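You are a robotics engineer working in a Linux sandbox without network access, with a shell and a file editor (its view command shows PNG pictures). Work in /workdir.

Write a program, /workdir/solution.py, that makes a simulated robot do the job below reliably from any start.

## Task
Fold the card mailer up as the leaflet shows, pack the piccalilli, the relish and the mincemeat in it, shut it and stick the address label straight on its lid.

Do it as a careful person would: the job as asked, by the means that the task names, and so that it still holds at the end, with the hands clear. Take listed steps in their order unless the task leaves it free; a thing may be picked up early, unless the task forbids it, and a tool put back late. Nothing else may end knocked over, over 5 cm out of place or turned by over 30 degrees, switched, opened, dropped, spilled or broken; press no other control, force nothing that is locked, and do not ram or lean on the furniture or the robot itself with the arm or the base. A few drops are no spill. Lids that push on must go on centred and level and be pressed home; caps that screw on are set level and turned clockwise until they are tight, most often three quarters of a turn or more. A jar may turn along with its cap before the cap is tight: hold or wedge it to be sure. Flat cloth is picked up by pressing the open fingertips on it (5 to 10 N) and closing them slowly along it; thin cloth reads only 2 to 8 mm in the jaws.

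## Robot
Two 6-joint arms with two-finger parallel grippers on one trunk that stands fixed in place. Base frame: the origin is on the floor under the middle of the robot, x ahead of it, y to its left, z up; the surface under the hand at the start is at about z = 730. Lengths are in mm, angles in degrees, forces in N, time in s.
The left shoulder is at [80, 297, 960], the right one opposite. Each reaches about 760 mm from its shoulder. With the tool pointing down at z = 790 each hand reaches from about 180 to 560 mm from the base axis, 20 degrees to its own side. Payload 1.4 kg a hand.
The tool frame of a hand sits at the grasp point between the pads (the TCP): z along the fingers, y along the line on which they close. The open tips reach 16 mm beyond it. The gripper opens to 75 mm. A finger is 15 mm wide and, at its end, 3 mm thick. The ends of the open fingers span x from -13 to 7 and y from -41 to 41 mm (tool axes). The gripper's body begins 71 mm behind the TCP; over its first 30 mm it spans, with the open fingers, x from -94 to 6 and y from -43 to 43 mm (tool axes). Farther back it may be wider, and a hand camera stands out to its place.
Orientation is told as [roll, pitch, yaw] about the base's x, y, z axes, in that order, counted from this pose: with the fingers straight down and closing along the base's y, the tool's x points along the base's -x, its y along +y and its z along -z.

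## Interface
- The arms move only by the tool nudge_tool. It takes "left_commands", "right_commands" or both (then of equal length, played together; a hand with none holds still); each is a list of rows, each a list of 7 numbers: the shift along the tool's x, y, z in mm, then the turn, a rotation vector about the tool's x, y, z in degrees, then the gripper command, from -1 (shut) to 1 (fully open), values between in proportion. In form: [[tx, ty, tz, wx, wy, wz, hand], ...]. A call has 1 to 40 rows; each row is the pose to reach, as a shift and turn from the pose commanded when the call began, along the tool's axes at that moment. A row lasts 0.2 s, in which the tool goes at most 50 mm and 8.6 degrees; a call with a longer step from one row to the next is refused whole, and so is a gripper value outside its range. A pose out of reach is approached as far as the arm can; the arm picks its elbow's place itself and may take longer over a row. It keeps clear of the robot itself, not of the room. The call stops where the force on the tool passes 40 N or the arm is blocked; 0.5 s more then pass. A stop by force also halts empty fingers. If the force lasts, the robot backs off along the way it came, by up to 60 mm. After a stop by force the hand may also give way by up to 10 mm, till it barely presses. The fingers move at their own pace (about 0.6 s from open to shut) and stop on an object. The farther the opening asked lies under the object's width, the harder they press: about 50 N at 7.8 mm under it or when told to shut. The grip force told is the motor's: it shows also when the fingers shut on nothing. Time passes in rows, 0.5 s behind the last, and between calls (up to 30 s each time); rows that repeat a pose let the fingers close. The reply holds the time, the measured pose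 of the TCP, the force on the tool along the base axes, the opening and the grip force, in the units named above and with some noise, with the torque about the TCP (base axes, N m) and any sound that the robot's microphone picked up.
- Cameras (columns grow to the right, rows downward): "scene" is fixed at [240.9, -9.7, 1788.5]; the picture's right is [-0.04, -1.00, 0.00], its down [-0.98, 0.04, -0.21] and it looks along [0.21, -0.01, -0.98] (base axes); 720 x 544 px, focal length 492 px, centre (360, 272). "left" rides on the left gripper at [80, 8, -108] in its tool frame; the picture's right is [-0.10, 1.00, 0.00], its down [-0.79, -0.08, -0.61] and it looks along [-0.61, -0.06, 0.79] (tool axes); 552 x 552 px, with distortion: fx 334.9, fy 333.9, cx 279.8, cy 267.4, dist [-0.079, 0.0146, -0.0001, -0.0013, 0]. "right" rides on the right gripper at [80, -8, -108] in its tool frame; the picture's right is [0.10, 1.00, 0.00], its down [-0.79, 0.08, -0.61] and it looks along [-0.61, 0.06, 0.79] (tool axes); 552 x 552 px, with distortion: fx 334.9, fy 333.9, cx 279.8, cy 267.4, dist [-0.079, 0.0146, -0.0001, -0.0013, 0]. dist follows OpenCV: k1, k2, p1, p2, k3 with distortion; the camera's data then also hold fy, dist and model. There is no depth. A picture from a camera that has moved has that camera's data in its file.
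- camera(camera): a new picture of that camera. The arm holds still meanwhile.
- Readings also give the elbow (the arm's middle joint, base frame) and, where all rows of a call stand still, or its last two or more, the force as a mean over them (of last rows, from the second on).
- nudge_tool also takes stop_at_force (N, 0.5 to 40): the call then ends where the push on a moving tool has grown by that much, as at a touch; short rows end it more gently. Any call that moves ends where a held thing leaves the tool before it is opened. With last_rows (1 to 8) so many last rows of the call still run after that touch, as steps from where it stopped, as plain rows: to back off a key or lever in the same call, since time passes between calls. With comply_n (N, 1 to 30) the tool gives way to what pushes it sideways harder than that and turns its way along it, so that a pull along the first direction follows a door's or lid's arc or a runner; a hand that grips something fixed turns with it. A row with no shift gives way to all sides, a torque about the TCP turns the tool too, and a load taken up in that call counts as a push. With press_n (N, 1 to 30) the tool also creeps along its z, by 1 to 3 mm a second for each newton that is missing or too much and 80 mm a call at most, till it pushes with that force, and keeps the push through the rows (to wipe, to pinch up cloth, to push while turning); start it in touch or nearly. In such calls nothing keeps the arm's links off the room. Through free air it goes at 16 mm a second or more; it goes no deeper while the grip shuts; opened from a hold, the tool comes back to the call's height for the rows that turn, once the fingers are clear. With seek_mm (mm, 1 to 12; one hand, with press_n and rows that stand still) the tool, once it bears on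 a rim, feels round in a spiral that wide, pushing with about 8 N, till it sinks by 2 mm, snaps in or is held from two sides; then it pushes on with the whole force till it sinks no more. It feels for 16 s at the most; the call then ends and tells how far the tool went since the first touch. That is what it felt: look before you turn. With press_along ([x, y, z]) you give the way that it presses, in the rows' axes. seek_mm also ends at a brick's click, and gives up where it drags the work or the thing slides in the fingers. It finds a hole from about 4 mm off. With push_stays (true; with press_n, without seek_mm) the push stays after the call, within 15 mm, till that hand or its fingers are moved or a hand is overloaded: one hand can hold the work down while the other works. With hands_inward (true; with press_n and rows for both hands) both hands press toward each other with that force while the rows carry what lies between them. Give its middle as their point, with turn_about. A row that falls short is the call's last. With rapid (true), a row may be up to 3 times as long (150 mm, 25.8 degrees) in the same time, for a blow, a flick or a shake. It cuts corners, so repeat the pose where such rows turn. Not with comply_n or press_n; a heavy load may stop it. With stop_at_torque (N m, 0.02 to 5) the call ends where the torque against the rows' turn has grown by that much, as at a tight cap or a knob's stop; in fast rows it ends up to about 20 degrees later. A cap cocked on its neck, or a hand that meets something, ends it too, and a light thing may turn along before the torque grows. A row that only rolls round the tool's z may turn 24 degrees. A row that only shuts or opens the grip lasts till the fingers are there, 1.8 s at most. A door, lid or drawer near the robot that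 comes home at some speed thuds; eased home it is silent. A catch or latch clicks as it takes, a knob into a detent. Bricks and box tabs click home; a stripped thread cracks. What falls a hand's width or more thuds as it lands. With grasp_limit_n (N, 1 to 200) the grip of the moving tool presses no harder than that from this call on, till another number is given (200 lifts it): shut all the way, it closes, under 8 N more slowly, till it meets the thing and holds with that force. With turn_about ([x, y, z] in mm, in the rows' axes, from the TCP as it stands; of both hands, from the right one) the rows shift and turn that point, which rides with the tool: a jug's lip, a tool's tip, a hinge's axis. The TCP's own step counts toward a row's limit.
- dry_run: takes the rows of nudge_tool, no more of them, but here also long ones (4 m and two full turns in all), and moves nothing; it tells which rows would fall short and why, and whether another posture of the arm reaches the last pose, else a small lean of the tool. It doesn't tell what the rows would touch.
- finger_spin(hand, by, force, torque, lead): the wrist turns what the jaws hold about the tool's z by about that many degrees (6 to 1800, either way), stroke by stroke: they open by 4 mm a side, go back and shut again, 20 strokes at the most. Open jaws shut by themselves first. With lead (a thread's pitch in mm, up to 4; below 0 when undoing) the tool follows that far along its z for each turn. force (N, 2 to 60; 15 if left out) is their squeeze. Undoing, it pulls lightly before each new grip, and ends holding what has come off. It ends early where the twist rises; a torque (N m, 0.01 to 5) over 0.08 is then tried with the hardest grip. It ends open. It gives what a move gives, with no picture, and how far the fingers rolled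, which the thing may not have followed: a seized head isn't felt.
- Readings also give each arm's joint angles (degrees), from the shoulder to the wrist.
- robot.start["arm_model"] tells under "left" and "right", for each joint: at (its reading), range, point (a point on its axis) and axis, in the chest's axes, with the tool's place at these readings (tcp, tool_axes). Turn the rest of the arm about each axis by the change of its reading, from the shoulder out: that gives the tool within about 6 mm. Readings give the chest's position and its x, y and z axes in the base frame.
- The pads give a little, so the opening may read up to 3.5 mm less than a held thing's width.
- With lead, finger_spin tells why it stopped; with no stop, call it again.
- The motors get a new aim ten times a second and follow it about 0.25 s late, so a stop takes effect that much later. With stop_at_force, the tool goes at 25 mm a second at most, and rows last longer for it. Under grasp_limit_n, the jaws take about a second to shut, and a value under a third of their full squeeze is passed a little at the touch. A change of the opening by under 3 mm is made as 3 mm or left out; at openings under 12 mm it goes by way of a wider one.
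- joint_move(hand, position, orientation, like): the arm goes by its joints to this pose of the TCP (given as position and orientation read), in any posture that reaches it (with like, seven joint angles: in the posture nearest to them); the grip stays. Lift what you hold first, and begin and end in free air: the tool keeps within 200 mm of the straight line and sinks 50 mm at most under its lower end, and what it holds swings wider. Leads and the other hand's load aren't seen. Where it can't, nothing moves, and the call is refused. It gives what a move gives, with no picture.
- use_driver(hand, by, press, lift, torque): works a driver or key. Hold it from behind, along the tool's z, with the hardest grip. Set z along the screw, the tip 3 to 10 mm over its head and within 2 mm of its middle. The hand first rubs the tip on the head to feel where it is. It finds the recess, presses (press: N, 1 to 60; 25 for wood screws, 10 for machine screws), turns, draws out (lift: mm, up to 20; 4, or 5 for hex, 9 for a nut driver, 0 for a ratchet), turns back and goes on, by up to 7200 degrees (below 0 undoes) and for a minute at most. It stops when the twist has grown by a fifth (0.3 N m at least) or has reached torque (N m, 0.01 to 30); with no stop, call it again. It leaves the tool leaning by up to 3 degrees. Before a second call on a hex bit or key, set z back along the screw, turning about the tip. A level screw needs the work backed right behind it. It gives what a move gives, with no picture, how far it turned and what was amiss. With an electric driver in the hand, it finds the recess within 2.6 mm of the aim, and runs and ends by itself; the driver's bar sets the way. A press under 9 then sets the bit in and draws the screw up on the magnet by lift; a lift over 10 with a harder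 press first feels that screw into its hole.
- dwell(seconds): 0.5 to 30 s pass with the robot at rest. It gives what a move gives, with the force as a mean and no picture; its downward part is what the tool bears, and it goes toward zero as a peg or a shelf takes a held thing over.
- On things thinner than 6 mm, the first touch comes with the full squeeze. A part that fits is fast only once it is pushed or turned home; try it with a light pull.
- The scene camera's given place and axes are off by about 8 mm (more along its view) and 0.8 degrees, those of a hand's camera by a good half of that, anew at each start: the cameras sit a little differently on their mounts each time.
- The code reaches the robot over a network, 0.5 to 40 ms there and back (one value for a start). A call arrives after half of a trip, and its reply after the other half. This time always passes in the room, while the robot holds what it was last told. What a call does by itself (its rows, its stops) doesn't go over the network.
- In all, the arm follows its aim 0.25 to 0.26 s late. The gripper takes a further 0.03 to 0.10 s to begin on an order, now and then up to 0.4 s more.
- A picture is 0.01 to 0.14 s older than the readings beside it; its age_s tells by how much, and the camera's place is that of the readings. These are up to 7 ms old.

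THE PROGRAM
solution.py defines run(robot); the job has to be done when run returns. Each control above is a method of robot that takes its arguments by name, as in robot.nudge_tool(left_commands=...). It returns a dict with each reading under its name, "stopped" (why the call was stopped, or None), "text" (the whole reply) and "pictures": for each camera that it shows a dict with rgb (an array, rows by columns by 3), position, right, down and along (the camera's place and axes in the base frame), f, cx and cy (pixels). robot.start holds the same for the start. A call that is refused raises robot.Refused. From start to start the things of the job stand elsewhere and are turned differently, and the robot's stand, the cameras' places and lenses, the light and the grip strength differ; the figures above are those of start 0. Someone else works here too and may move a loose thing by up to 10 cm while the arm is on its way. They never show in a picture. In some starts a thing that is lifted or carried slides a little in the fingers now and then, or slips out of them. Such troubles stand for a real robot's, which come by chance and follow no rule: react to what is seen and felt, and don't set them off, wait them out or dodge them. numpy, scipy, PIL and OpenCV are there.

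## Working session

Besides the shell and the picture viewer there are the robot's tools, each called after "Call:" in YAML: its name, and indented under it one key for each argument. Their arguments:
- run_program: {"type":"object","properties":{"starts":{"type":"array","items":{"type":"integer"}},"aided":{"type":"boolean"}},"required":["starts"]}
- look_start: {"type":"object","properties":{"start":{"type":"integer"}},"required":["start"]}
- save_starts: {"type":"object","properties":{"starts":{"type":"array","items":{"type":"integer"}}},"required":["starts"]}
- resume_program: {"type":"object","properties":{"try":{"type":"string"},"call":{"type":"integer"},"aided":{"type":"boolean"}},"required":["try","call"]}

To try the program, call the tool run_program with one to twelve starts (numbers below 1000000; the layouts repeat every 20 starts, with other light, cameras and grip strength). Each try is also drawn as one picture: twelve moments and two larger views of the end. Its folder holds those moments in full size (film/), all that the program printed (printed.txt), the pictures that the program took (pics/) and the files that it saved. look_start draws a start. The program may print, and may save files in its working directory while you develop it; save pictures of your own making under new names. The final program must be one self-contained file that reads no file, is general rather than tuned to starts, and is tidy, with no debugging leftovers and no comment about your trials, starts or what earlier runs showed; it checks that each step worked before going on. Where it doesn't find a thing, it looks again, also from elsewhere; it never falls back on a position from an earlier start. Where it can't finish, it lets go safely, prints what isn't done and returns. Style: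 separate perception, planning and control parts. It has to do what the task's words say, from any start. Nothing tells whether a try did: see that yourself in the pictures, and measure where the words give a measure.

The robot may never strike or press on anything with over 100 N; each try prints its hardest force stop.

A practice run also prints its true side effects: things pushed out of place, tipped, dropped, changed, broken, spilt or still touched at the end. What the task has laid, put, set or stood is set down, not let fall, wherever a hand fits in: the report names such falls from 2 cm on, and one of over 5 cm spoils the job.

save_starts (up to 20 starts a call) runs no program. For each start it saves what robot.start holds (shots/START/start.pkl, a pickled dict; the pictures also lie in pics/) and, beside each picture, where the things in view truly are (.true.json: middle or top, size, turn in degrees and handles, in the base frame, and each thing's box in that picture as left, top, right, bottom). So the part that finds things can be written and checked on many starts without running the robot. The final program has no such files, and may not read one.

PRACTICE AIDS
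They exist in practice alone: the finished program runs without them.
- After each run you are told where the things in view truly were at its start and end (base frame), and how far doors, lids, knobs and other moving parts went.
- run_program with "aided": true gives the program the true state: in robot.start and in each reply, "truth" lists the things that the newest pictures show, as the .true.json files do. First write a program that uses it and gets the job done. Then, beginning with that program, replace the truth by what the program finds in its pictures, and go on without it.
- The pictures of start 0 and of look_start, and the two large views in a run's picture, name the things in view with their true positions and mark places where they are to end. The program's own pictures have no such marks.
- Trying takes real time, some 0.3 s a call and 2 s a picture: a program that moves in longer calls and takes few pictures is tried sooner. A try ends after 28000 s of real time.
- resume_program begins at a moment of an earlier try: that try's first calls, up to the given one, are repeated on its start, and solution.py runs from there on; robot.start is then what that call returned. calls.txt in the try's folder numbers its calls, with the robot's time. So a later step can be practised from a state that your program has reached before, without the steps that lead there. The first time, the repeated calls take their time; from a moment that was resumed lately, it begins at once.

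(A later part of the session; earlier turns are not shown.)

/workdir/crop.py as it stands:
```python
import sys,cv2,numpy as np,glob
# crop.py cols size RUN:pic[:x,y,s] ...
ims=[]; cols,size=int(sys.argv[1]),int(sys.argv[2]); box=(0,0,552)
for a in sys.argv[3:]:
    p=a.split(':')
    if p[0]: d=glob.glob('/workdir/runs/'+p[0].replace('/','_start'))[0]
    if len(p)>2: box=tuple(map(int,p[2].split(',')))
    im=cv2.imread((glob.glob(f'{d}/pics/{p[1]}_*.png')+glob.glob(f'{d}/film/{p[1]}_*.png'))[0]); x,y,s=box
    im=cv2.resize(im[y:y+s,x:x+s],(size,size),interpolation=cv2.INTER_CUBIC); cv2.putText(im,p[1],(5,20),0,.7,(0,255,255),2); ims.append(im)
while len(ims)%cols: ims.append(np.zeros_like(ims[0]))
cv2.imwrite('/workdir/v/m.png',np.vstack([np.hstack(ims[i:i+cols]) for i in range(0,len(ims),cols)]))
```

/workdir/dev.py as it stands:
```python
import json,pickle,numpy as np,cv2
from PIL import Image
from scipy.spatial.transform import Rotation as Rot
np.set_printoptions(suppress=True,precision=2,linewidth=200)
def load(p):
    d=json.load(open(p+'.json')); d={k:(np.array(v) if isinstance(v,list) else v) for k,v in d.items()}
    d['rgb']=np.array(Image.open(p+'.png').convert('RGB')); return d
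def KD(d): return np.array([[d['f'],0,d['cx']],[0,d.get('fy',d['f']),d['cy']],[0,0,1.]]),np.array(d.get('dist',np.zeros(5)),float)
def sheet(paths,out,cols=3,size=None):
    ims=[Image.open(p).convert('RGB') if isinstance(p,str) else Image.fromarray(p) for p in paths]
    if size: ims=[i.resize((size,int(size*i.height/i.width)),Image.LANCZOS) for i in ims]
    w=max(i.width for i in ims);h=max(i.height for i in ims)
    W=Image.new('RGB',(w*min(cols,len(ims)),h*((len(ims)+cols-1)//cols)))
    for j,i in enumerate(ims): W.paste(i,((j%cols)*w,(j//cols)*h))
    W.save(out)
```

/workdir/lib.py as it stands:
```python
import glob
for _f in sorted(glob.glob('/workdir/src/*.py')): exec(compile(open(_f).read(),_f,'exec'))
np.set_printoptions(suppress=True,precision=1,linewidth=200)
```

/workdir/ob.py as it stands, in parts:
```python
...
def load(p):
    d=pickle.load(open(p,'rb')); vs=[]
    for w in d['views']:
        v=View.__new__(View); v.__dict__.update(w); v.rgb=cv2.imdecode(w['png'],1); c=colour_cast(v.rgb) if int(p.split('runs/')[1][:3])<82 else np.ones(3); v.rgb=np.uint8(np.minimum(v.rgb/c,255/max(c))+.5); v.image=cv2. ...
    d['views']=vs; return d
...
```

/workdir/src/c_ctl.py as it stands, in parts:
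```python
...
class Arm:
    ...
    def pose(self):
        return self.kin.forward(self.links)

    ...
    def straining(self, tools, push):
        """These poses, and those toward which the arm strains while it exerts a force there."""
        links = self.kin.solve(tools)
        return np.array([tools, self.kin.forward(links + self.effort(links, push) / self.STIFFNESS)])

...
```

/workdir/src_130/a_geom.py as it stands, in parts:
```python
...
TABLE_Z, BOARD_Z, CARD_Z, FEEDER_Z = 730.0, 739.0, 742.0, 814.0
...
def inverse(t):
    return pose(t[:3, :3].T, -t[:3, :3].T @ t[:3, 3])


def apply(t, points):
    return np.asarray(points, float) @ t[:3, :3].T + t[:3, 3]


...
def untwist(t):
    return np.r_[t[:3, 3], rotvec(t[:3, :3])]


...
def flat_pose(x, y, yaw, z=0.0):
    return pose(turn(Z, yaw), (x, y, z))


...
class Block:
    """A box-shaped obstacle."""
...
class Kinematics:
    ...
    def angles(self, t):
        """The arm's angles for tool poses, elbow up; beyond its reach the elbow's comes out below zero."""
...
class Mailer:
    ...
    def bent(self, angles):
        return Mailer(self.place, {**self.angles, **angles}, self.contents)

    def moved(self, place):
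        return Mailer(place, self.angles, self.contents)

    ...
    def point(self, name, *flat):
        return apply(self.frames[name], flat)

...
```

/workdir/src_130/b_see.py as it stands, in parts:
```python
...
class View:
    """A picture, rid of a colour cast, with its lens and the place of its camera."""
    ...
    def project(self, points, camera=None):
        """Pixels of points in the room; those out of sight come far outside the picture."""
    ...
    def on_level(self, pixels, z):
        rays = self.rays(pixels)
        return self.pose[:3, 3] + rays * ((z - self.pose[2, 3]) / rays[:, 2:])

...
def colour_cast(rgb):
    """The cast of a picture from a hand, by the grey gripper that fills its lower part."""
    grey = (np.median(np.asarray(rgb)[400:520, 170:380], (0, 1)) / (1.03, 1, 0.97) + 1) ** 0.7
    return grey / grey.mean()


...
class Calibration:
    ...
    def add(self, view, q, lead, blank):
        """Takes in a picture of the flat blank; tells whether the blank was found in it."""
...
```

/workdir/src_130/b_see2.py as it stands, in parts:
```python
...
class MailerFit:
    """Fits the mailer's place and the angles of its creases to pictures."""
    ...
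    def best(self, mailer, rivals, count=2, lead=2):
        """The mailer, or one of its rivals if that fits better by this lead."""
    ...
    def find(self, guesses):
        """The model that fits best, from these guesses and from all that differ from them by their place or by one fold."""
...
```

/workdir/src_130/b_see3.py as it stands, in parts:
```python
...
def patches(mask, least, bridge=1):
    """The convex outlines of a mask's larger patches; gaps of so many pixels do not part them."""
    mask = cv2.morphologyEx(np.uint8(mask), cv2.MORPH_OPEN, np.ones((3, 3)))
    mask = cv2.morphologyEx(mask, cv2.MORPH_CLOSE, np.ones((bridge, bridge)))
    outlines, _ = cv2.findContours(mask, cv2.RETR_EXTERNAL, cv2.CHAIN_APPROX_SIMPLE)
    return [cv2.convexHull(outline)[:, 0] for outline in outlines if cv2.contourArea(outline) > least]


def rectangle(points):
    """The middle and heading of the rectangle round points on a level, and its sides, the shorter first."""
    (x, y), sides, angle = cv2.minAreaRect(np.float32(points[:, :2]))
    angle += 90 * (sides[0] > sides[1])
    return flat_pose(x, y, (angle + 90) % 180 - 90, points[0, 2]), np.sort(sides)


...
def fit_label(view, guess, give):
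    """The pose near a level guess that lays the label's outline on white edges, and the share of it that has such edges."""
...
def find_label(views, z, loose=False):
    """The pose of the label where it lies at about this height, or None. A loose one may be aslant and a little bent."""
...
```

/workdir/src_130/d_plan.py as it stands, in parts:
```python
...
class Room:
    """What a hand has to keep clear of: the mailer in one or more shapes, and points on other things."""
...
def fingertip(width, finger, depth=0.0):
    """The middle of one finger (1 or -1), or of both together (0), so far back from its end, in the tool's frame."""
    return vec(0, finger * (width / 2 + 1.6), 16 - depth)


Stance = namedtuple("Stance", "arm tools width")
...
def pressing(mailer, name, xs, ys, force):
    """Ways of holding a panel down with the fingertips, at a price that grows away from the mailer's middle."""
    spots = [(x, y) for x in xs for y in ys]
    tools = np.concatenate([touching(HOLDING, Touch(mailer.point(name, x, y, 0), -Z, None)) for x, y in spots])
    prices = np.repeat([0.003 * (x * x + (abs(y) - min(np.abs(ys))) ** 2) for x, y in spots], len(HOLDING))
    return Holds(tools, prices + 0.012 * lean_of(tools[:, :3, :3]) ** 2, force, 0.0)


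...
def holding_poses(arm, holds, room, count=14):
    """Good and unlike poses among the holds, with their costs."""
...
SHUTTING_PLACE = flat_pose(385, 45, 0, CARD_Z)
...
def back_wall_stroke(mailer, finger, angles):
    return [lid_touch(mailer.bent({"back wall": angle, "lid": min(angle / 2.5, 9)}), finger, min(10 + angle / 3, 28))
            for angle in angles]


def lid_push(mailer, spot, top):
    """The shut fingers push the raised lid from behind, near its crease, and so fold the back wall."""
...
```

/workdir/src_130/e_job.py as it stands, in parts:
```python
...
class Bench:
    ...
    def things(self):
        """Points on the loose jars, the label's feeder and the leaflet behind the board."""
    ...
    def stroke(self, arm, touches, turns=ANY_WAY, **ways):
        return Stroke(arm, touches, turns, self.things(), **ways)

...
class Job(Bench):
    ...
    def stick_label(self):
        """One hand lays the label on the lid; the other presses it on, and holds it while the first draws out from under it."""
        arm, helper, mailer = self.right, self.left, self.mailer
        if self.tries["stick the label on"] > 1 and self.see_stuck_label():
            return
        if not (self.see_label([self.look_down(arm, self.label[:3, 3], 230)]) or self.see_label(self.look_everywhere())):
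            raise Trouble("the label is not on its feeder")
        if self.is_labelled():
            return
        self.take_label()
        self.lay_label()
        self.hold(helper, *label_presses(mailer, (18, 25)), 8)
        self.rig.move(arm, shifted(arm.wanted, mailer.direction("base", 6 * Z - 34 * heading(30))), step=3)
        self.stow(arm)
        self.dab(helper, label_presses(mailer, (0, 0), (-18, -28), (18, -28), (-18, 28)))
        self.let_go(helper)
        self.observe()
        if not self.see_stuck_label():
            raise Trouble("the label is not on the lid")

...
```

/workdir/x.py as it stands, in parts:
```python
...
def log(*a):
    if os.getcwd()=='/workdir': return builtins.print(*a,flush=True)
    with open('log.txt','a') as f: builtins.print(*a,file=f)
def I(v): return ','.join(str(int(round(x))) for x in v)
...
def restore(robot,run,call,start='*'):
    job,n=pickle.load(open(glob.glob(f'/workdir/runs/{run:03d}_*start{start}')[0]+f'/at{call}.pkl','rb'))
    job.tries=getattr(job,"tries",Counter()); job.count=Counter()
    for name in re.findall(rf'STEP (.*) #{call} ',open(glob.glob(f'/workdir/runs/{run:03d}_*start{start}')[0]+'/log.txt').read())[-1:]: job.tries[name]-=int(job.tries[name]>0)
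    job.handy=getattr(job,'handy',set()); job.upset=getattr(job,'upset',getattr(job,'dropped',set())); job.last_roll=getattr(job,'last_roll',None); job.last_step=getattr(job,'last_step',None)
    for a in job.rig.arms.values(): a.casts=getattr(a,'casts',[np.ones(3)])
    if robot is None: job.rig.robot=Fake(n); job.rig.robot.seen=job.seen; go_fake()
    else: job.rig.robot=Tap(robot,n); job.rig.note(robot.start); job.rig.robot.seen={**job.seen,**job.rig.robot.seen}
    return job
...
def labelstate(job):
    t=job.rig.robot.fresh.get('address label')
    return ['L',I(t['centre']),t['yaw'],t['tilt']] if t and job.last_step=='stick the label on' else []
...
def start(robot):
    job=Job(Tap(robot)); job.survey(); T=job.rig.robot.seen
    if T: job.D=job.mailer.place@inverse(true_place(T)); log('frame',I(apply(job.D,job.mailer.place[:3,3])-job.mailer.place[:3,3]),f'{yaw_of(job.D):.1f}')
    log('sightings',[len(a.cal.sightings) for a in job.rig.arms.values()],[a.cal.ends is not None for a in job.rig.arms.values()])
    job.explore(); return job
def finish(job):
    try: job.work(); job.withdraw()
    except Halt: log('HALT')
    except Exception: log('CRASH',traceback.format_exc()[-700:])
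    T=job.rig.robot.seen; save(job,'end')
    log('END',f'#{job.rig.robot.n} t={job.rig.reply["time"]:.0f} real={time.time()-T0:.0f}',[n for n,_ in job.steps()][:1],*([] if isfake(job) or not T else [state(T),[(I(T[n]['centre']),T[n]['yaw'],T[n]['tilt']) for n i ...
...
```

View /workdir/v/m.png

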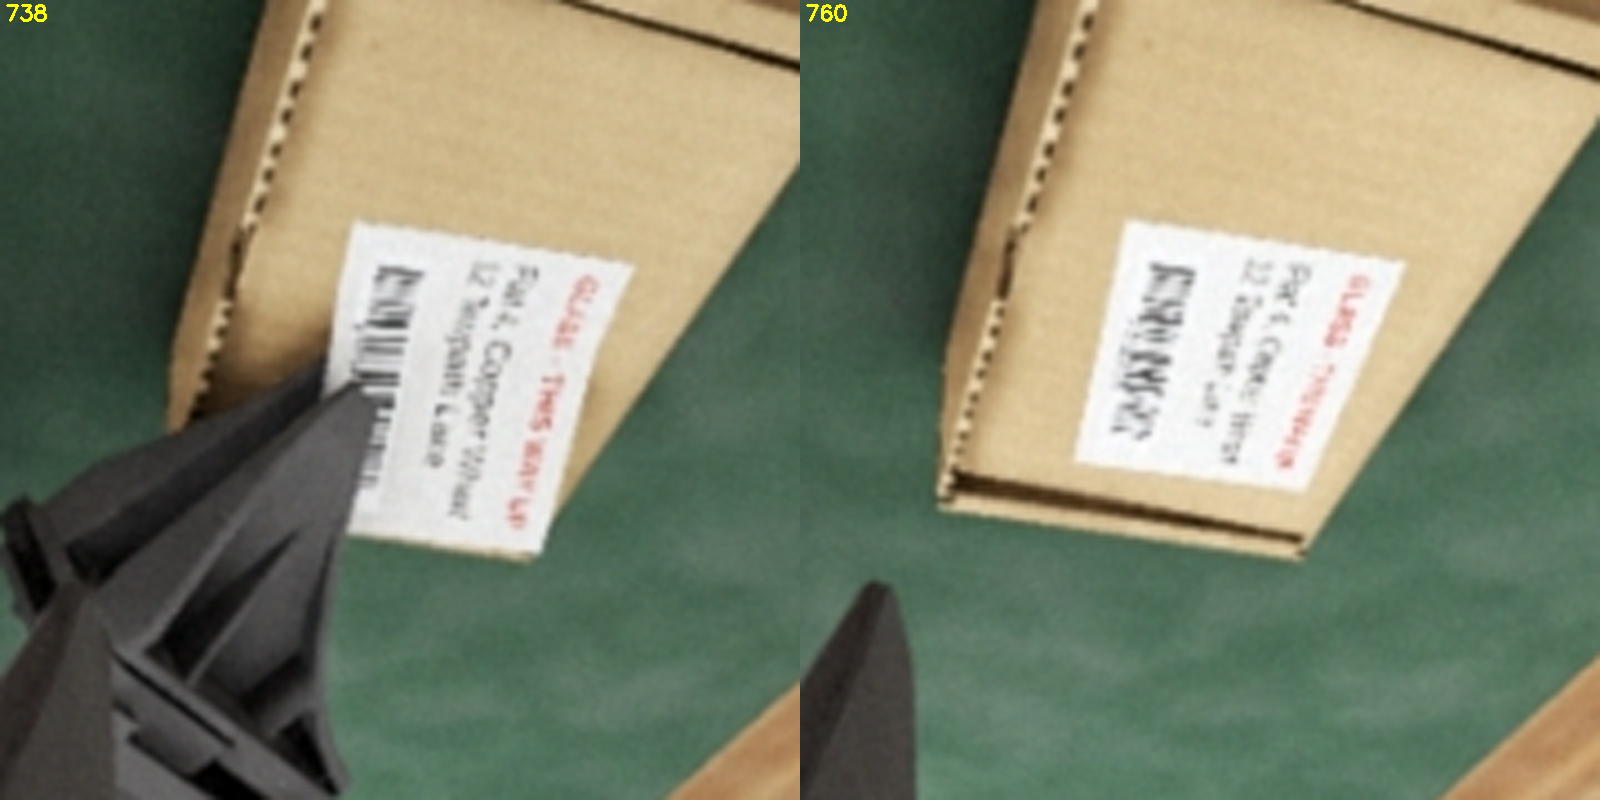

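```bash
cd /workdir && ls runs/*/loose_label*.pkl | wc -l; grep -n "def patches" -A12 src/b_see*.py | cut -d- -f3-; grep -n "def rectangle" -A12 src/b_see*.py | cut -d- -f3-; grep -n "def look" -A22 src/c_ctl.py | cut -d- -f2-; cat fj.py | head -20; cat > t.py <<'E'
import glob,cv2,numpy as np
ims=[]
for d in sorted(glob.glob('runs/13[01]_*')):
    fs=sorted(glob.glob(d+'/pics/*.png'),key=lambda f:int(f.split('/')[-1].split('_')[0]))
    if '449' in d: continue
    f=fs[-5]; im=cv2.resize(cv2.imread(f)[110:290,190:370],(300,300),interpolation=cv2.INTER_CUBIC)
    k=0
    while 'left' in fs[-5-k]: k+=1
    cv2.putText(im,d[-3:]+':'+f.split('/')[-1][:5]+f' n{k-1}',(5,20),0,.6,(0,0,255),2); ims.append(im)
while len(ims)%5: ims.append(0*ims[0])
cv2.imwrite('v/m.png',np.vstack([np.hstack(ims[i:i+5]) for i in range(0,len(ims),5)]))
E
python t.py
```

```text
20
src/b_see3.py:7:def patches(mask, least, bridge=1):
    """The convex outlines of a mask's larger patches; gaps of so many pixels do not part them."""
    mask = cv2.morphologyEx(np.uint8(mask), cv2.MORPH_OPEN, np.ones((3, 3)))
    mask = cv2.morphologyEx(mask, cv2.MORPH_CLOSE, np.ones((bridge, bridge)))
    outlines, _ = cv2.findContours(mask, cv2.RETR_EXTERNAL, cv2.CHAIN_APPROX_SIMPLE)
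    return [cv2.convexHull(outline)[:, 0] for outline in outlines if cv2.contourArea(outline) > least]


def rectangle(points):
    """The middle and heading of the rectangle round points on a level, and its sides, the shorter first."""
    (x, y), sides, angle = cv2.minAreaRect(np.float32(points[:, :2]))
    angle += 90 * (sides[0] > sides[1])
    return flat_pose(x, y, (angle + 90) % 180 - 90, points[0, 2]), np.sort(sides)
src/b_see3.py:15:def rectangle(points):
    """The middle and heading of the rectangle round points on a level, and its sides, the shorter first."""
    (x, y), sides, angle = cv2.minAreaRect(np.float32(points[:, :2]))
    angle += 90 * (sides[0] > sides[1])
    return flat_pose(x, y, (angle + 90) % 180 - 90, points[0, 2]), np.sort(sides)


def find_board(views, blank):
    """The green board under the blank."""
    points = np.vstack([view.on_level(patch, BOARD_Z) for view in views for patch in patches(is_green(view.image), 6000)]
                       + [apply(blank, lift(BLANK, -THICK))])
    frame, (a, b) = rectangle(points[np.linalg.norm(points - blank[:3, 3], axis=1) < 700])
    return Block(frame, (-a / 2, a / 2), (-b / 2, b / 2), (TABLE_Z - BOARD_Z, 0))
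161:    def look(self, arm):
        picture = self.robot.camera(camera=arm.hand)["pictures"][arm.hand]
        arm.casts.append(colour_cast(picture["rgb"]))
        view = View(picture, np.mean(arm.casts[:30], 0))
        view.pose = arm.pose @ arm.cal.mount
        return view

168:    def look_at_scene(self):
        return View(self.robot.camera(camera="scene")["pictures"]["scene"])

    def last_stop(self, arm):
        """Where the hand was when a call last ended early since it gripped, else where it is."""
        return self.stops.get(arm, arm.pose)[:3, 3]

    def send(self, commands, **options):
        """Runs lists of commanded poses, one for each arm, row by row together; tells the row that failed, if any."""
        count = max(len(c) for c in commands.values())
        for first in range(0, count, 40):
            rows = {}
            for arm, poses in commands.items():
                part = [poses[min(i, len(poses) - 1)] for i in range(first, min(first + 40, count))]
                rows[arm.hand + "_commands"] = [[*map(float, untwist(inverse(arm.told) @ t)), float(arm.opening / 37.5 - 1)]
                                                for t in part]
                arm.told = part[-1]
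            reply = self.note(self.robot.nudge_tool(**rows, **options))
            if reply["stopped"] or "out of reach" in reply["text"]:
                for arm in self.arms.values() if reply["stopped"] else commands:
                    arm.restart()
                    arm.unsure, self.stops[arm] = True, arm.pose
                row = re.search(r"row (\d+)", reply["text"])
from ob import *
def tj(d,n): return apply(d['D'],vec(*d['seen'][n]['centre'])-19*Z)
E=[]
for r in sorted(glob.glob(sys.argv[1])):
    out=[]
    for p in sorted(glob.glob(r+'/jar*')):
        d=load(p); n=d['args'][0]
        if d['board'] is None: continue
        f=Block(d['label'],(-8,113),(-60,58),(-75,0)); j,m=find_jar(d['views'],n,d['board'],f,d['mailer'],False)
        e=np.full(3,99) if j is None else j[:3,3]-tj(d,n); E.append(np.abs(e).max())
        if np.abs(e).max()>4.4 or m>9: out.append(f'{p[-8:-4]}{n[0]}:{I(e)}({m:.0f})')
    print(r[5:],' '.join(out))
print(len(E),np.percentile(E,[50,90,100]))
```

View /workdir/v/m.png

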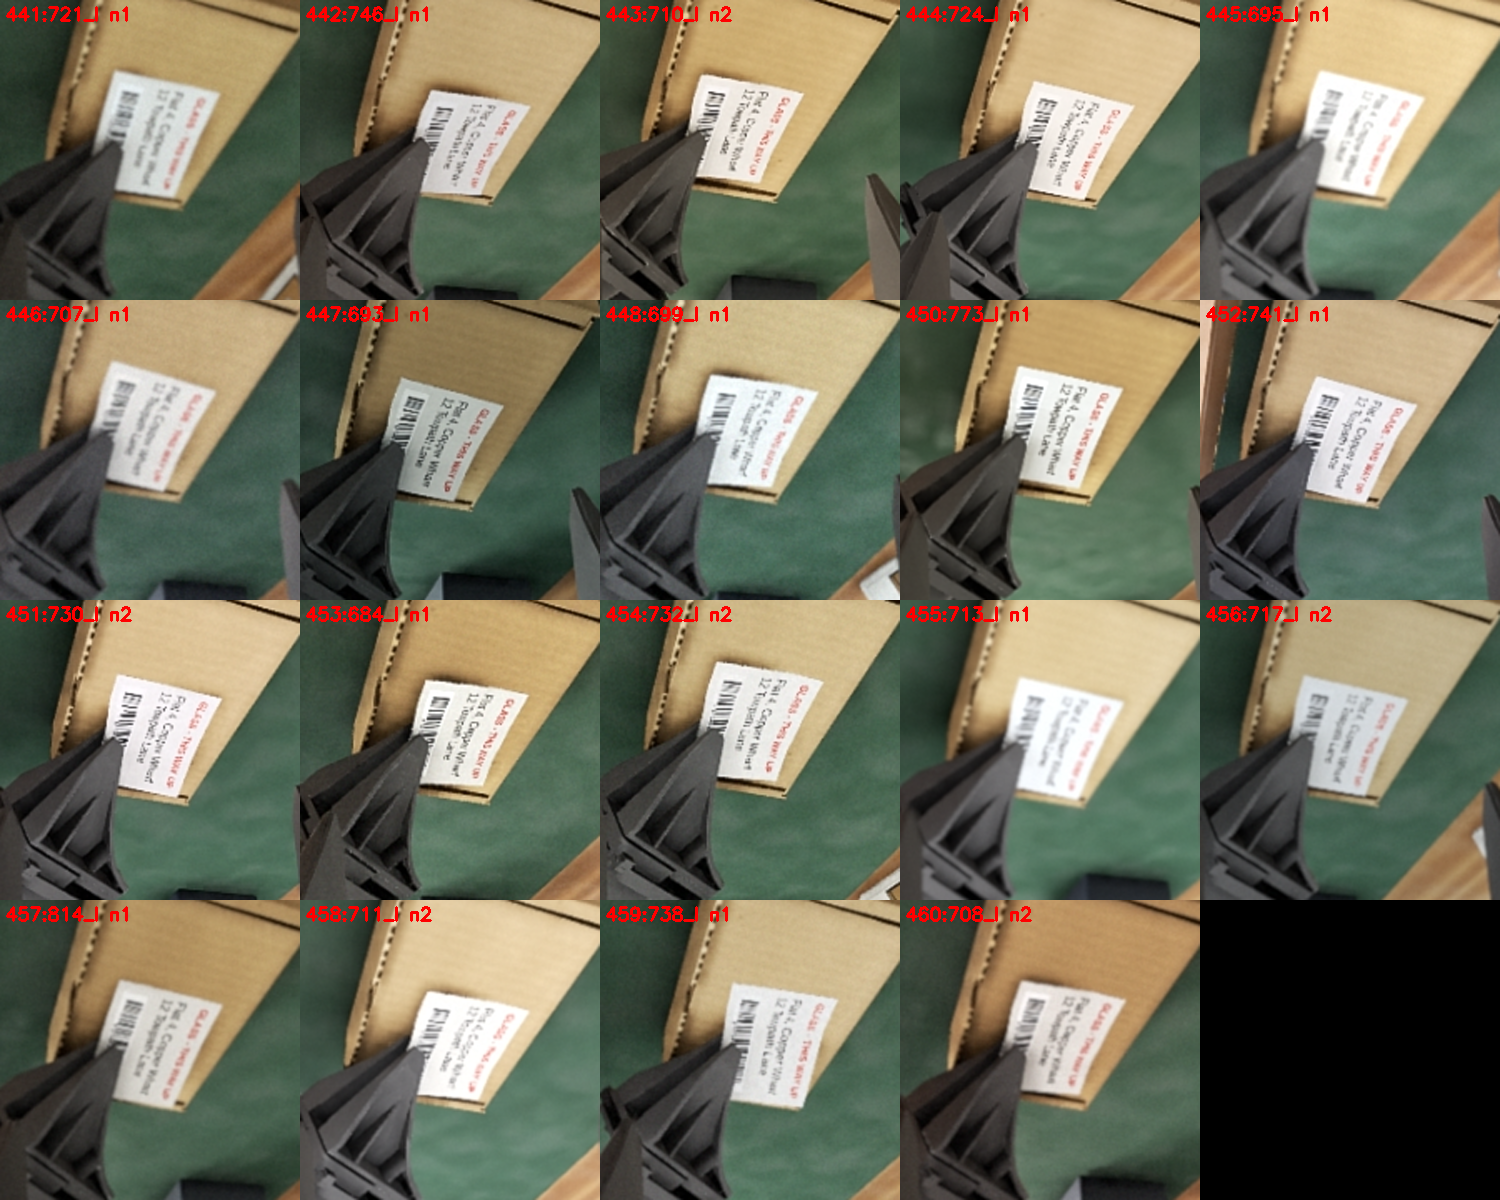

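```bash
cd /workdir && cat ob.py | head -20; cat > t.py <<'E'
from ob import *
def report(v,m,z):
    out=[]
    white=v.image.min(2)
    for share in (0.95,.85,.72,.55):
        for patch in patches((white>share*white.max())&(white>.75*v.image.max(2)),400,5):
            g,s=rectangle(v.on_level(patch,z))
            if np.linalg.norm((g-m)[:2,3])<90:
                l,seen=fit_label(v,g,2); out.append(f'{I(s)} g{untwist(inverse(m)@g)[5]:.0f} [{I(untwist(inverse(m)@l)[3:])}] {seen:.2f}')
    l=find_label([v],z,loose=True)
    return (None if l is None else round(untwist(inverse(m)@l)[5],1)),' | '.join(out[:2])
f='runs/131_start459/pics/738_left'
c=json.load(open(f+'.json')); c['rgb']=cv2.imread(f+'.png')[...,::-1]; v=View(c,colour_cast(c['rgb']))
P=np.array([(-53,92,53),(53,92,53),(53,-92,53),(-53,-92,53),(-53,92,-2),(53,92,-2)],float); U=np.array([(268,89),(390,121),(310,236),(226,222),(268,48),(379,80)],float)
K=np.array([[v.f[0],0,v.centre[0]],[0,v.f[1],v.centre[1]],[0,0,1]])
_,r,t=cv2.solvePnP(P,U,K,v.dist,flags=cv2.SOLVEPNP_SQPNP); v.pose=SHUTTING_PLACE@inverse(pose(cv2.Rodrigues(r)[0],t[:,0]))
print((v.project(apply(SHUTTING_PLACE,P))-U).round(1).tolist())
pickle.dump(v,open('v/v459.pkl','wb'))
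print(459,report(v,SHUTTING_PLACE,CARD_Z+61))
for p in sorted(glob.glob('runs/*/loose_label*.pkl')):
    d=load(p); lg=open(os.path.dirname(p)+'/log.txt').read()
    print(p[5:18],p[-8:-4],re.findall(r'NOTE label \[.* (\S+) *\]',lg),d['fresh']['address label']['yaw'],report(d['views'][0],d['mailer'].place,d['args'][0]))
E
OMP_NUM_THREADS=1 python t.py
```

```text
from x import *
from dev import sheet
def load(p):
    d=pickle.load(open(p,'rb')); vs=[]
    for w in d['views']:
        v=View.__new__(View); v.__dict__.update(w); v.rgb=cv2.imdecode(w['png'],1); c=colour_cast(v.rgb) if int(p.split('runs/')[1][:3])<82 else np.ones(3); v.rgb=np.uint8(np.minimum(v.rgb/c,255/max(c))+.5); v.image=cv2.GaussianBlur(v.rgb.astype(np.float32),(0,0),.7); vs.append(v)
    d['views']=vs; return d
if __name__=='__main__':
    ps=sorted(glob.glob(sys.argv[1])); ims=[v.rgb for p in ps for v in load(p)['views']]; print(ps)
    sheet(ims[:20],'v/s.png',int(sys.argv[3]) if len(sys.argv)>3 else 4,int(sys.argv[2]) if len(sys.argv)>2 else 360)
[[-0.5, -1.2], [0.5, 0.6], [-0.5, -0.8], [0.9, 0.8], [-0.8, -0.8], [0.1, 1.3]]
459 (np.float64(0.5), '34,109 g12 [0,0,9] 0.24 | 60,118 g12 [-1,1,12] 0.41')
119_start340/ 0608 ['-0.4'] -98.0 (np.float64(-7.4), '58,88 g-4 [-5,5,-7] 0.72 | 59,91 g-4 [-5,5,-7] 0.72')
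119_start340/ 0612 ['-0.4'] -92.0 (np.float64(-1.3), '57,86 g1 [-4,3,-1] 0.73 | 59,89 g2 [-4,3,-1] 0.72')
123_start411/ 0588 ['1.8'] -93.0 (np.float64(-2.8), '56,93 g1 [-6,7,-3] 0.74 | 58,95 g1 [-6,7,-3] 0.74')
123_start411/ 0592 ['1.8'] -86.0 (np.float64(4.5), '58,100 g9 [-11,4,4] 0.74 | 60,102 g9 [-11,4,4] 0.75')
123_start411/ 0596 ['1.8'] -92.0 (np.float64(-1.2), '59,91 g2 [-5,4,-1] 0.75 | 60,94 g2 [-5,4,-1] 0.76')
123_start417/ 0614 ['4.6'] -91.0 (np.float64(0.4), '59,102 g5 [-10,-2,0] 0.73 | 60,104 g5 [-10,-2,0] 0.73')
128_start420/ 0644 ['-0.4'] -94.0 (np.float64(-3.0), '59,106 g3 [-12,-1,-3] 0.73 | 60,108 g3 [-12,-1,-3] 0.72')
128_start420/ 0648 ['-0.4'] -94.0 (np.float64(-4.3), '58,93 g-1 [-6,6,-4] 0.71 | 59,94 g-0 [-6,6,-4] 0.71')
128_start420/ 0652 ['-0.4'] -90.0 (np.float64(-0.4), '18,60 g1 [0,0,4] 0.17 | 59,93 g4 [-6,5,0] 0.72')
128_start429/ 0647 ['-0.1'] -94.0 (np.float64(-3.9), '58,90 g0 [-6,5,-4] 0.72 | 59,92 g0 [-6,5,-4] 0.72')
128_start429/ 0651 ['-0.1'] -91.0 (np.float64(-0.5), '21,89 g3 [-5,-4,6] 0.45 | 33,37 g1 [0,0,-18] 0.05')
128_start431/ 0661 ['1.6'] -94.0 (np.float64(-4.7), '56,90 g-1 [-6,7,-5] 0.71 | 59,93 g-0 [-6,7,-5] 0.72')
128_start431/ 0665 ['1.6'] -90.0 (np.float64(0.2), '27,89 g4 [-6,2,3] 0.45 | 32,52 g1 [0,0,3] 0.14')
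128_start434/ 0691 ['0.9'] -93.0 (np.float64(-3.1), '53,94 g-1 [-6,12,-3] 0.75 | 56,97 g1 [-6,12,-3] 0.75')
128_start434/ 0695 ['0.9'] -90.0 (np.float64(0.4), '56,92 g4 [-7,9,0] 0.77 | 58,97 g4 [-7,9,0] 0.76')
128_start435/ 0688 ['2.3'] -90.0 (None, '61,114 g7 [-15,-3,2] 0.81 | 63,117 g7 [-15,-2,2] 0.81')
128_start436/ 0652 ['-0.7'] -93.0 (np.float64(-2.1), '57,93 g2 [-7,7,-2] 0.76 | 58,97 g2 [-7,7,-2] 0.76')
128_start437/ 0649 ['2.1'] -96.0 (np.float64(-5.5), '58,92 g-1 [-6,6,-6] 0.70 | 59,94 g-1 [-6,5,-6] 0.70')
128_start437/ 0653 ['2.1'] -89.0 (np.float64(0.9), '57,93 g5 [-7,8,1] 0.74 | 58,96 g5 [-7,8,1] 0.74')
128_start438/ 0655 ['-1.5'] -93.0 (np.float64(-2.5), '58,90 g1 [-6,3,-3] 0.74 | 59,92 g1 [-5,3,-3] 0.74')
```

```bash
cd /workdir && cat > t2.py <<'E'
from x import *
job=restore(None,128,155,'429')
print({n:I(j[:3,3]) for n,j in job.jars.items()},I(job.mailer.place[:3,3]),{k:round(v) for k,v in job.mailer.angles.items() if abs(v)>2},I(job.label[:3,3]),I(job.D[:3,3]))
m0=job.mailer
for back in (30,35.6,42):
  for lid in (-10,0,9):
    job.mailer=mailer=m0.bent({'back wall':back,'lid':lid}).moved(job.D@flat_pose(356,-3,0,CARD_Z))
    job.jars['piccalilli']=job.D@pose(None,(281,294,job.jars['piccalilli'][2,3])); job.jars['relish']=job.D@pose(None,(371,317,job.jars['relish'][2,3]))
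    lifting = back_wall_stroke(mailer, -1, np.linspace(mailer.angles["back wall"] - 14, 125, 7))
    pushing = lid_push(mailer.bent({"back wall": 64}), (120, -62), 154)
    try:
        st=[job.stroke(job.right,t,turning=30) for t in (lifting,pushing)]
        holds=pressing(mailer, "left outer wall", (-20, 0), (160, 180), 28); job.left.tip=fingertip(0,0)
        room = Room([touch.mailer for stroke in st for touch in stroke.touches], job.things())
        print(back,lid,[round(s.best()[1],0) for s in st],[(round(c),*[round(float(s.best(Stance(job.left,job.left.straining(h,-28*Z),0.))[1]),0) for s in st]) for h,c in holding_poses(job.left,holds,room)[:6]])
    except Trouble as e: print(back,lid,e)
E
OMP_NUM_THREADS=1 python t2.py; python crop.py 2 552 131/449:216 :217
```

```text
{'piccalilli': '280,293,739', 'mincemeat': '557,321,738', 'relish': '368,316,739'} 356,-5,742 {'front wall': 80, 'back wall': 38} 456,-384,815 -1,-2,0
30 -10 [np.float64(23.0), np.float64(87.0)] [(2, 23.0, 87.0), (2, 23.0, 87.0), (4, 23.0, 87.0), (6, 23.0, 87.0), (6, 23.0, 87.0), (2, 23.0, 87.0)]
30 0 [np.float64(23.0), np.float64(25.0)] [(2, 23.0, 25.0), (2, 23.0, 25.0), (4, 23.0, 25.0), (6, 23.0, 25.0), (6, 23.0, 25.0), (2, 23.0, 25.0)]
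30 9 [np.float64(23.0), np.float64(8.0)] [(2, 23.0, 8.0), (2, 23.0, 8.0), (4, 23.0, 8.0), (6, 23.0, 8.0), (6, 23.0, 8.0), (2, 23.0, 8.0)]
35.6 -10 [np.float64(22.0), np.float64(87.0)] [(2, 22.0, 87.0), (2, 22.0, 87.0), (4, 22.0, 87.0), (6, 22.0, 87.0), (6, 22.0, 87.0), (2, 22.0, 87.0)]
35.6 0 [np.float64(22.0), np.float64(25.0)] [(2, 22.0, 25.0), (2, 22.0, 25.0), (4, 22.0, 25.0), (6, 22.0, 25.0), (6, 22.0, 25.0), (2, 22.0, 25.0)]
35.6 9 [np.float64(22.0), np.float64(8.0)] [(2, 22.0, 8.0), (2, 22.0, 8.0), (4, 22.0, 8.0), (6, 22.0, 8.0), (6, 22.0, 8.0), (2, 22.0, 8.0)]
42 -10 [np.float64(21.0), np.float64(87.0)] [(2, 21.0, 87.0), (2, 21.0, 87.0), (4, 21.0, 87.0), (6, 21.0, 87.0), (6, 21.0, 87.0), (2, 21.0, 87.0)]
42 0 [np.float64(21.0), np.float64(25.0)] [(2, 21.0, 25.0), (2, 21.0, 25.0), (4, 21.0, 25.0), (6, 21.0, 25.0), (6, 21.0, 25.0), (2, 21.0, 25.0)]
42 9 [np.float64(21.0), np.float64(8.0)] [(2, 21.0, 8.0), (2, 21.0, 8.0), (4, 21.0, 8.0), (6, 21.0, 8.0), (6, 21.0, 8.0), (2, 21.0, 8.0)]
```

View /workdir/v/m.png

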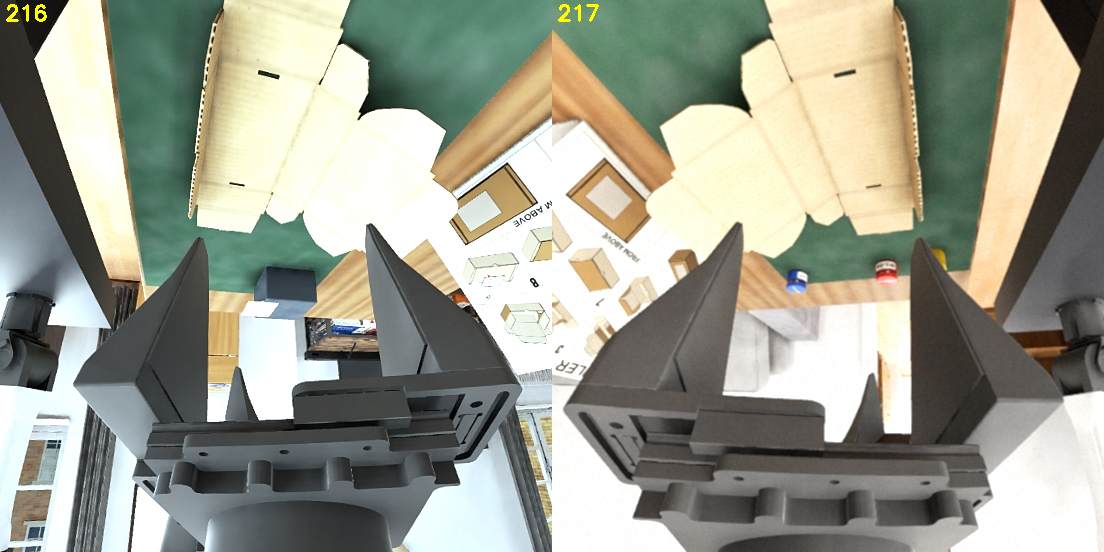

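```bash
cd /workdir && cat > solution.py <<'E'
import sys; sys.path.insert(0,'/workdir')
from x import *
def run(robot):
    HALT.add(('fold the back wall',2)); HALT.add('lean the back wall'); HALT.add('fold the right ears'); finish(start(robot))
E
cat > t.py <<'E'
from ob import *
v0=pickle.load(open('v/v459.pkl','rb'))
def view(f):
    c=json.load(open(f[:-3]+'json')); c['rgb']=cv2.imread(f)[...,::-1]; v=View(c,colour_cast(c['rgb'])); v.pose=v0.pose; return v
d0=load(sorted(glob.glob('runs/128*/loose_label*.pkl'))[0]); data=[]
for p in sorted(glob.glob('runs/*/loose_label*.pkl')):
    if p!=sorted(glob.glob(os.path.dirname(p)+'/loose_label*'))[-1]: continue
    d=load(p); lg=open(os.path.dirname(p)+'/log.txt').read()
    data.append((p[14:17],d['views'][0],d['mailer'].place,float(re.findall(r'NOTE label \[.* (\S+) *\]',lg)[0])))
for r in sorted(glob.glob('runs/13[01]_*')+glob.glob('runs/12[0-9]_*')):
    fs=sorted(glob.glob(r+'/pics/*.png'),key=lambda f:int(f.split('/')[-1].split('_')[0]))
    if len(fs)<90 or glob.glob(r+'/loose*') or 'labelled' not in open(r+'/printed.txt').read(): continue
    a,b=view(fs[-5]),view(fs[-2]); m=d0['mailer'].moved(SHUTTING_PLACE)
    board=Block(SHUTTING_PLACE,(-140,200),(-430,430),(-12,-3))
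    ma,mb=(MailerFit([v],board).find([m]) for v in (a,b))
    l=find_label([b],mb.point('base',0,0,53)[2])
    if l is not None: data.append((r[-3:],a,ma.place,untwist(inverse(mb.place)@l)[5]))
pickle.dump(data,open('v/loose.pkl','wb'))
print([(n,round(s,1)) for n,_,_,s in data])
E
(OMP_NUM_THREADS=1 python t.py > v/t.out 2>&1 &)
```

```text
(no output)
```

Call:
run_program:
  starts: [449]
  aided: true

```text
start 449: the program ran to its end; ended at 363 s after 155 calls; force stops 0; side effects: none; picture: runs/132_start449/film.png
truly, at the start (base frame, mm): card mailer middle [339.0, -49.0, 740.0], turned -90.0 degrees; piccalilli middle [281.0, 294.0, 758.0], turned -174.0 degrees; card mailer inside top [343.0, -49.0, 742.0], turned -90.0 degrees; relish middle [242.0, 190.0, 758.0], turned -71.0 degrees; mincemeat middle [562.0, 323.0, 758.0], turned -87.0 degrees; address label middle [456.0, -383.0, 814.0], turned -90.0 degrees; card mailer front wall middle [261.0, -49.0, 740.0], turned to 0.0 degrees (shut 90.0, open 0.0); card mailer left inner wall middle [338.0, 128.0, 740.0], turned to -0.0 degrees (shut 90.0, open 0.0); card mailer right front ear middle [262.0, -159.0, 740.0], turned to -0.0 degrees (shut 90.0, open 0.0); card mailer left front ear middle [262.0, 61.0, 740.0], turned to -0.0 degrees (shut 90.0, open 0.0); card mailer left wall top middle [338.0, 99.0, 740.0], turned to -0.0 degrees (shut 90.0, open 0.0); card mailer right outer wall middle [339.0, -166.0, 740.0], turned to 0.0 degrees (shut 90.0, open 0.0); card mailer left outer wall middle [338.0, 69.0, 740.0], turned to 0.0 degrees (shut 90.0, open 0.0); parcel project board middle [406.0, -48.0, 734.0], turned -90.0 degrees; card mailer back wall middle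 [417.0, -48.0, 740.0], turned to -0.0 degrees (shut 90.0, open 0.0); card mailer right wall top middle [339.0, -196.0, 740.0], turned to -0.0 degrees (shut 90.0, open 0.0)
truly, at the end (base frame, mm): card mailer middle [355.0, -9.0, 740.0], turned -90.0 degrees; piccalilli middle [281.0, 294.0, 758.0], turned -174.0 degrees; card mailer inside top [359.0, -9.0, 742.0], turned -90.0 degrees; relish middle [373.0, 318.0, 758.0], turned -11.0 degrees; mincemeat middle [562.0, 323.0, 758.0], turned -87.0 degrees; address label middle [456.0, -383.0, 814.0], turned -90.0 degrees; card mailer right front ear middle [298.0, -118.0, 765.0], turned to -1.2 degrees (shut 90.0, open 0.0); card mailer left front ear middle [299.0, 101.0, 765.0], turned to -1.2 degrees (shut 90.0, open 0.0); card mailer right lid wing middle [485.0, -108.0, 807.0], turned to -0.0 degrees (shut 90.0, open 0.0); card mailer left lid wing middle [486.0, 90.0, 807.0], turned to 0.0 degrees (shut 90.0, open 0.0); card mailer right wall top middle [354.0, -156.0, 741.0], turned to -0.0 degrees (shut 90.0, open 0.0); card mailer right inner wall middle [354.0, -185.0, 741.0], turned to -0.0 degrees (shut 90.0, open 0.0); card mailer right outer wall middle [354.0, -126.0, 741.0], turned to 0.1 degrees (shut 90.0, open 0.0); card mailer left inner wall middle [355.0, 168.0, 742.0], turned to -0.0 degrees (shut 90.0, open 0.0); card mailer left wall top middle [355.0, 139.0, 741.0], turned to 0.0 degrees (shut 90.0, open 0.0); card mailer right back ear middle [425.0, -119.0, 757.0], turned to 0.0 degrees (shut 90.0, open 0.0)
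truly, parts that move: card mailer front wall turns from 90 (shut) to 0 (open) degrees: 0 at the start, 0 to 135.8 on the way, 80.6 at the end; card mailer left inner wall turns from 90 (shut) to 0 (open) degrees: -0 at the start, -0 to -0 on the way, -0 at the end; card mailer right front ear turns from 90 (shut) to 0 (open) degrees: -0 at the start, -2.7 to -0 on the way, -1.2 at the end; card mailer left front ear turns from 90 (shut) to 0 (open) degrees: -0 at the start, -2.7 to 0.1 on the way, -1.2 at the end; card mailer left wall top turns from 90 (shut) to 0 (open) degrees: -0 at the start, -0 to -0 on the way, 0 at the end; card mailer right outer wall turns from 90 (shut) to 0 (open) degrees: 0 at the start, 0 to 0.5 on the way, 0.1 at the end; card mailer left outer wall turns from 90 (shut) to 0 (open) degrees: 0 at the start, 0 to 0.8 on the way, 0.7 at the end; card mailer back wall turns from 90 (shut) to 0 (open) degrees: -0 at the start, -0 to 93.3 on the way, 39.7 at the end
Could not fold the back wall: there is no room for both hands at the mailer.
```

```bash
cd /workdir && sed 's/np.float64//g' v/t.out; grep -E "STEP|SEE|PRINT|plan|NOTE|frame|JAR|LABEL" runs/132_start449/log.txt
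```

```text
[('340', -0.4), ('411', 1.8), ('417', 4.6), ('420', -0.4), ('429', -0.1), ('431', 1.6), ('434', 0.9), ('435', 2.3), ('436', -0.7), ('437', 2.1), ('438', -1.5), ('401', (1.5)), ('402', (2.2)), ('403', (-0.9)), ('404', (0.2)), ('405', (2.3)), ('406', (-1.8)), ('407', (1.6)), ('408', (2.0)), ('409', (2.0)), ('410', (-1.1)), ('412', (1.6)), ('413', (0.7)), ('414', (2.8)), ('415', (4.6)), ('417', (12.7)), ('418', (4.9)), ('419', (-3.1)), ('441', (0.8)), ('442', (-0.7)), ('443', (2.1)), ('444', (-0.1)), ('445', (-0.3)), ('446', (-1.7)), ('447', (-1.8)), ('448', (2.0)), ('450', (1.6)), ('452', (-2.8)), ('451', (1.7)), ('453', (1.6)), ('454', (0.6)), ('455', (1.9)), ('456', (1.2)), ('457', (-0.8)), ('458', (-0.4)), ('459', (6.3)), ('460', (1.3))]
 NOTE blank [np.float32(0.48174733)]
 NOTE agreeing [np.int64(13), np.int64(14)]
frame 0,0,0 0.1
 LABEL True err -2,-1,3,0 0
 JAR #68 picc 279,294,739  fit 0 err -1,1,0 
 JAR #68 reli 240,191,739  fit 0 err -1,2,0 
 JAR #68 minc 560,322,739  fit 1 err -1,-2,0 
STEP move the relish aside #68 t=161 real=135 cpu=9
 JAR #70 reli 242,189,739  fit 0 err 1,0,0 
   plan l 0 |-60/5/120 -0/5/180
 JAR #72 reli 242,188,739  fit 0 err 1,-1,0 
 JAR #82 reli 373,318,739  fit 0 err 1,0,0 
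STEP raise the front edge #82 t=186 real=161 cpu=10
 SEE #97 M338,-49,740 y-90 t0 fw=12 | err 0,0,0 
STEP raise the lid #97 t=219 real=202 cpu=13
   plan l 30 |-120/20/0 |0/45/80 60/45/100
 SEE #117 M339,-48,740 y-90 t0 bw=41 fw=9 | err -1,-1,0 
STEP fold the front wall #117 t=271 real=264 cpu=17
   plan l 16 |0/20/-90 |91/9/59 91/17/73
 NOTE agreement 0.73
 SEE #139 M339,-49,740 y-90 t0 fw=81 | err -1,1,0 tf~96
STEP draw the blank #139 t=324 real=332 cpu=21
   plan l 0 |-90/0/0
 SEE #153 M355,-9,740 y-90 t0 bw=40 fw=81 | err -1,0,0 
STEP fold the back wall #153 t=358 real=367 cpu=24
PRINT Could not fold the back wall: there is no room for both hands at the mailer.
 SEE #155 M355,-9,740 y-90 t0 bw=40 fw=81 | err -1,-1,0 
STEP fold the back wall #155 t=358 real=377 cpu=29
```

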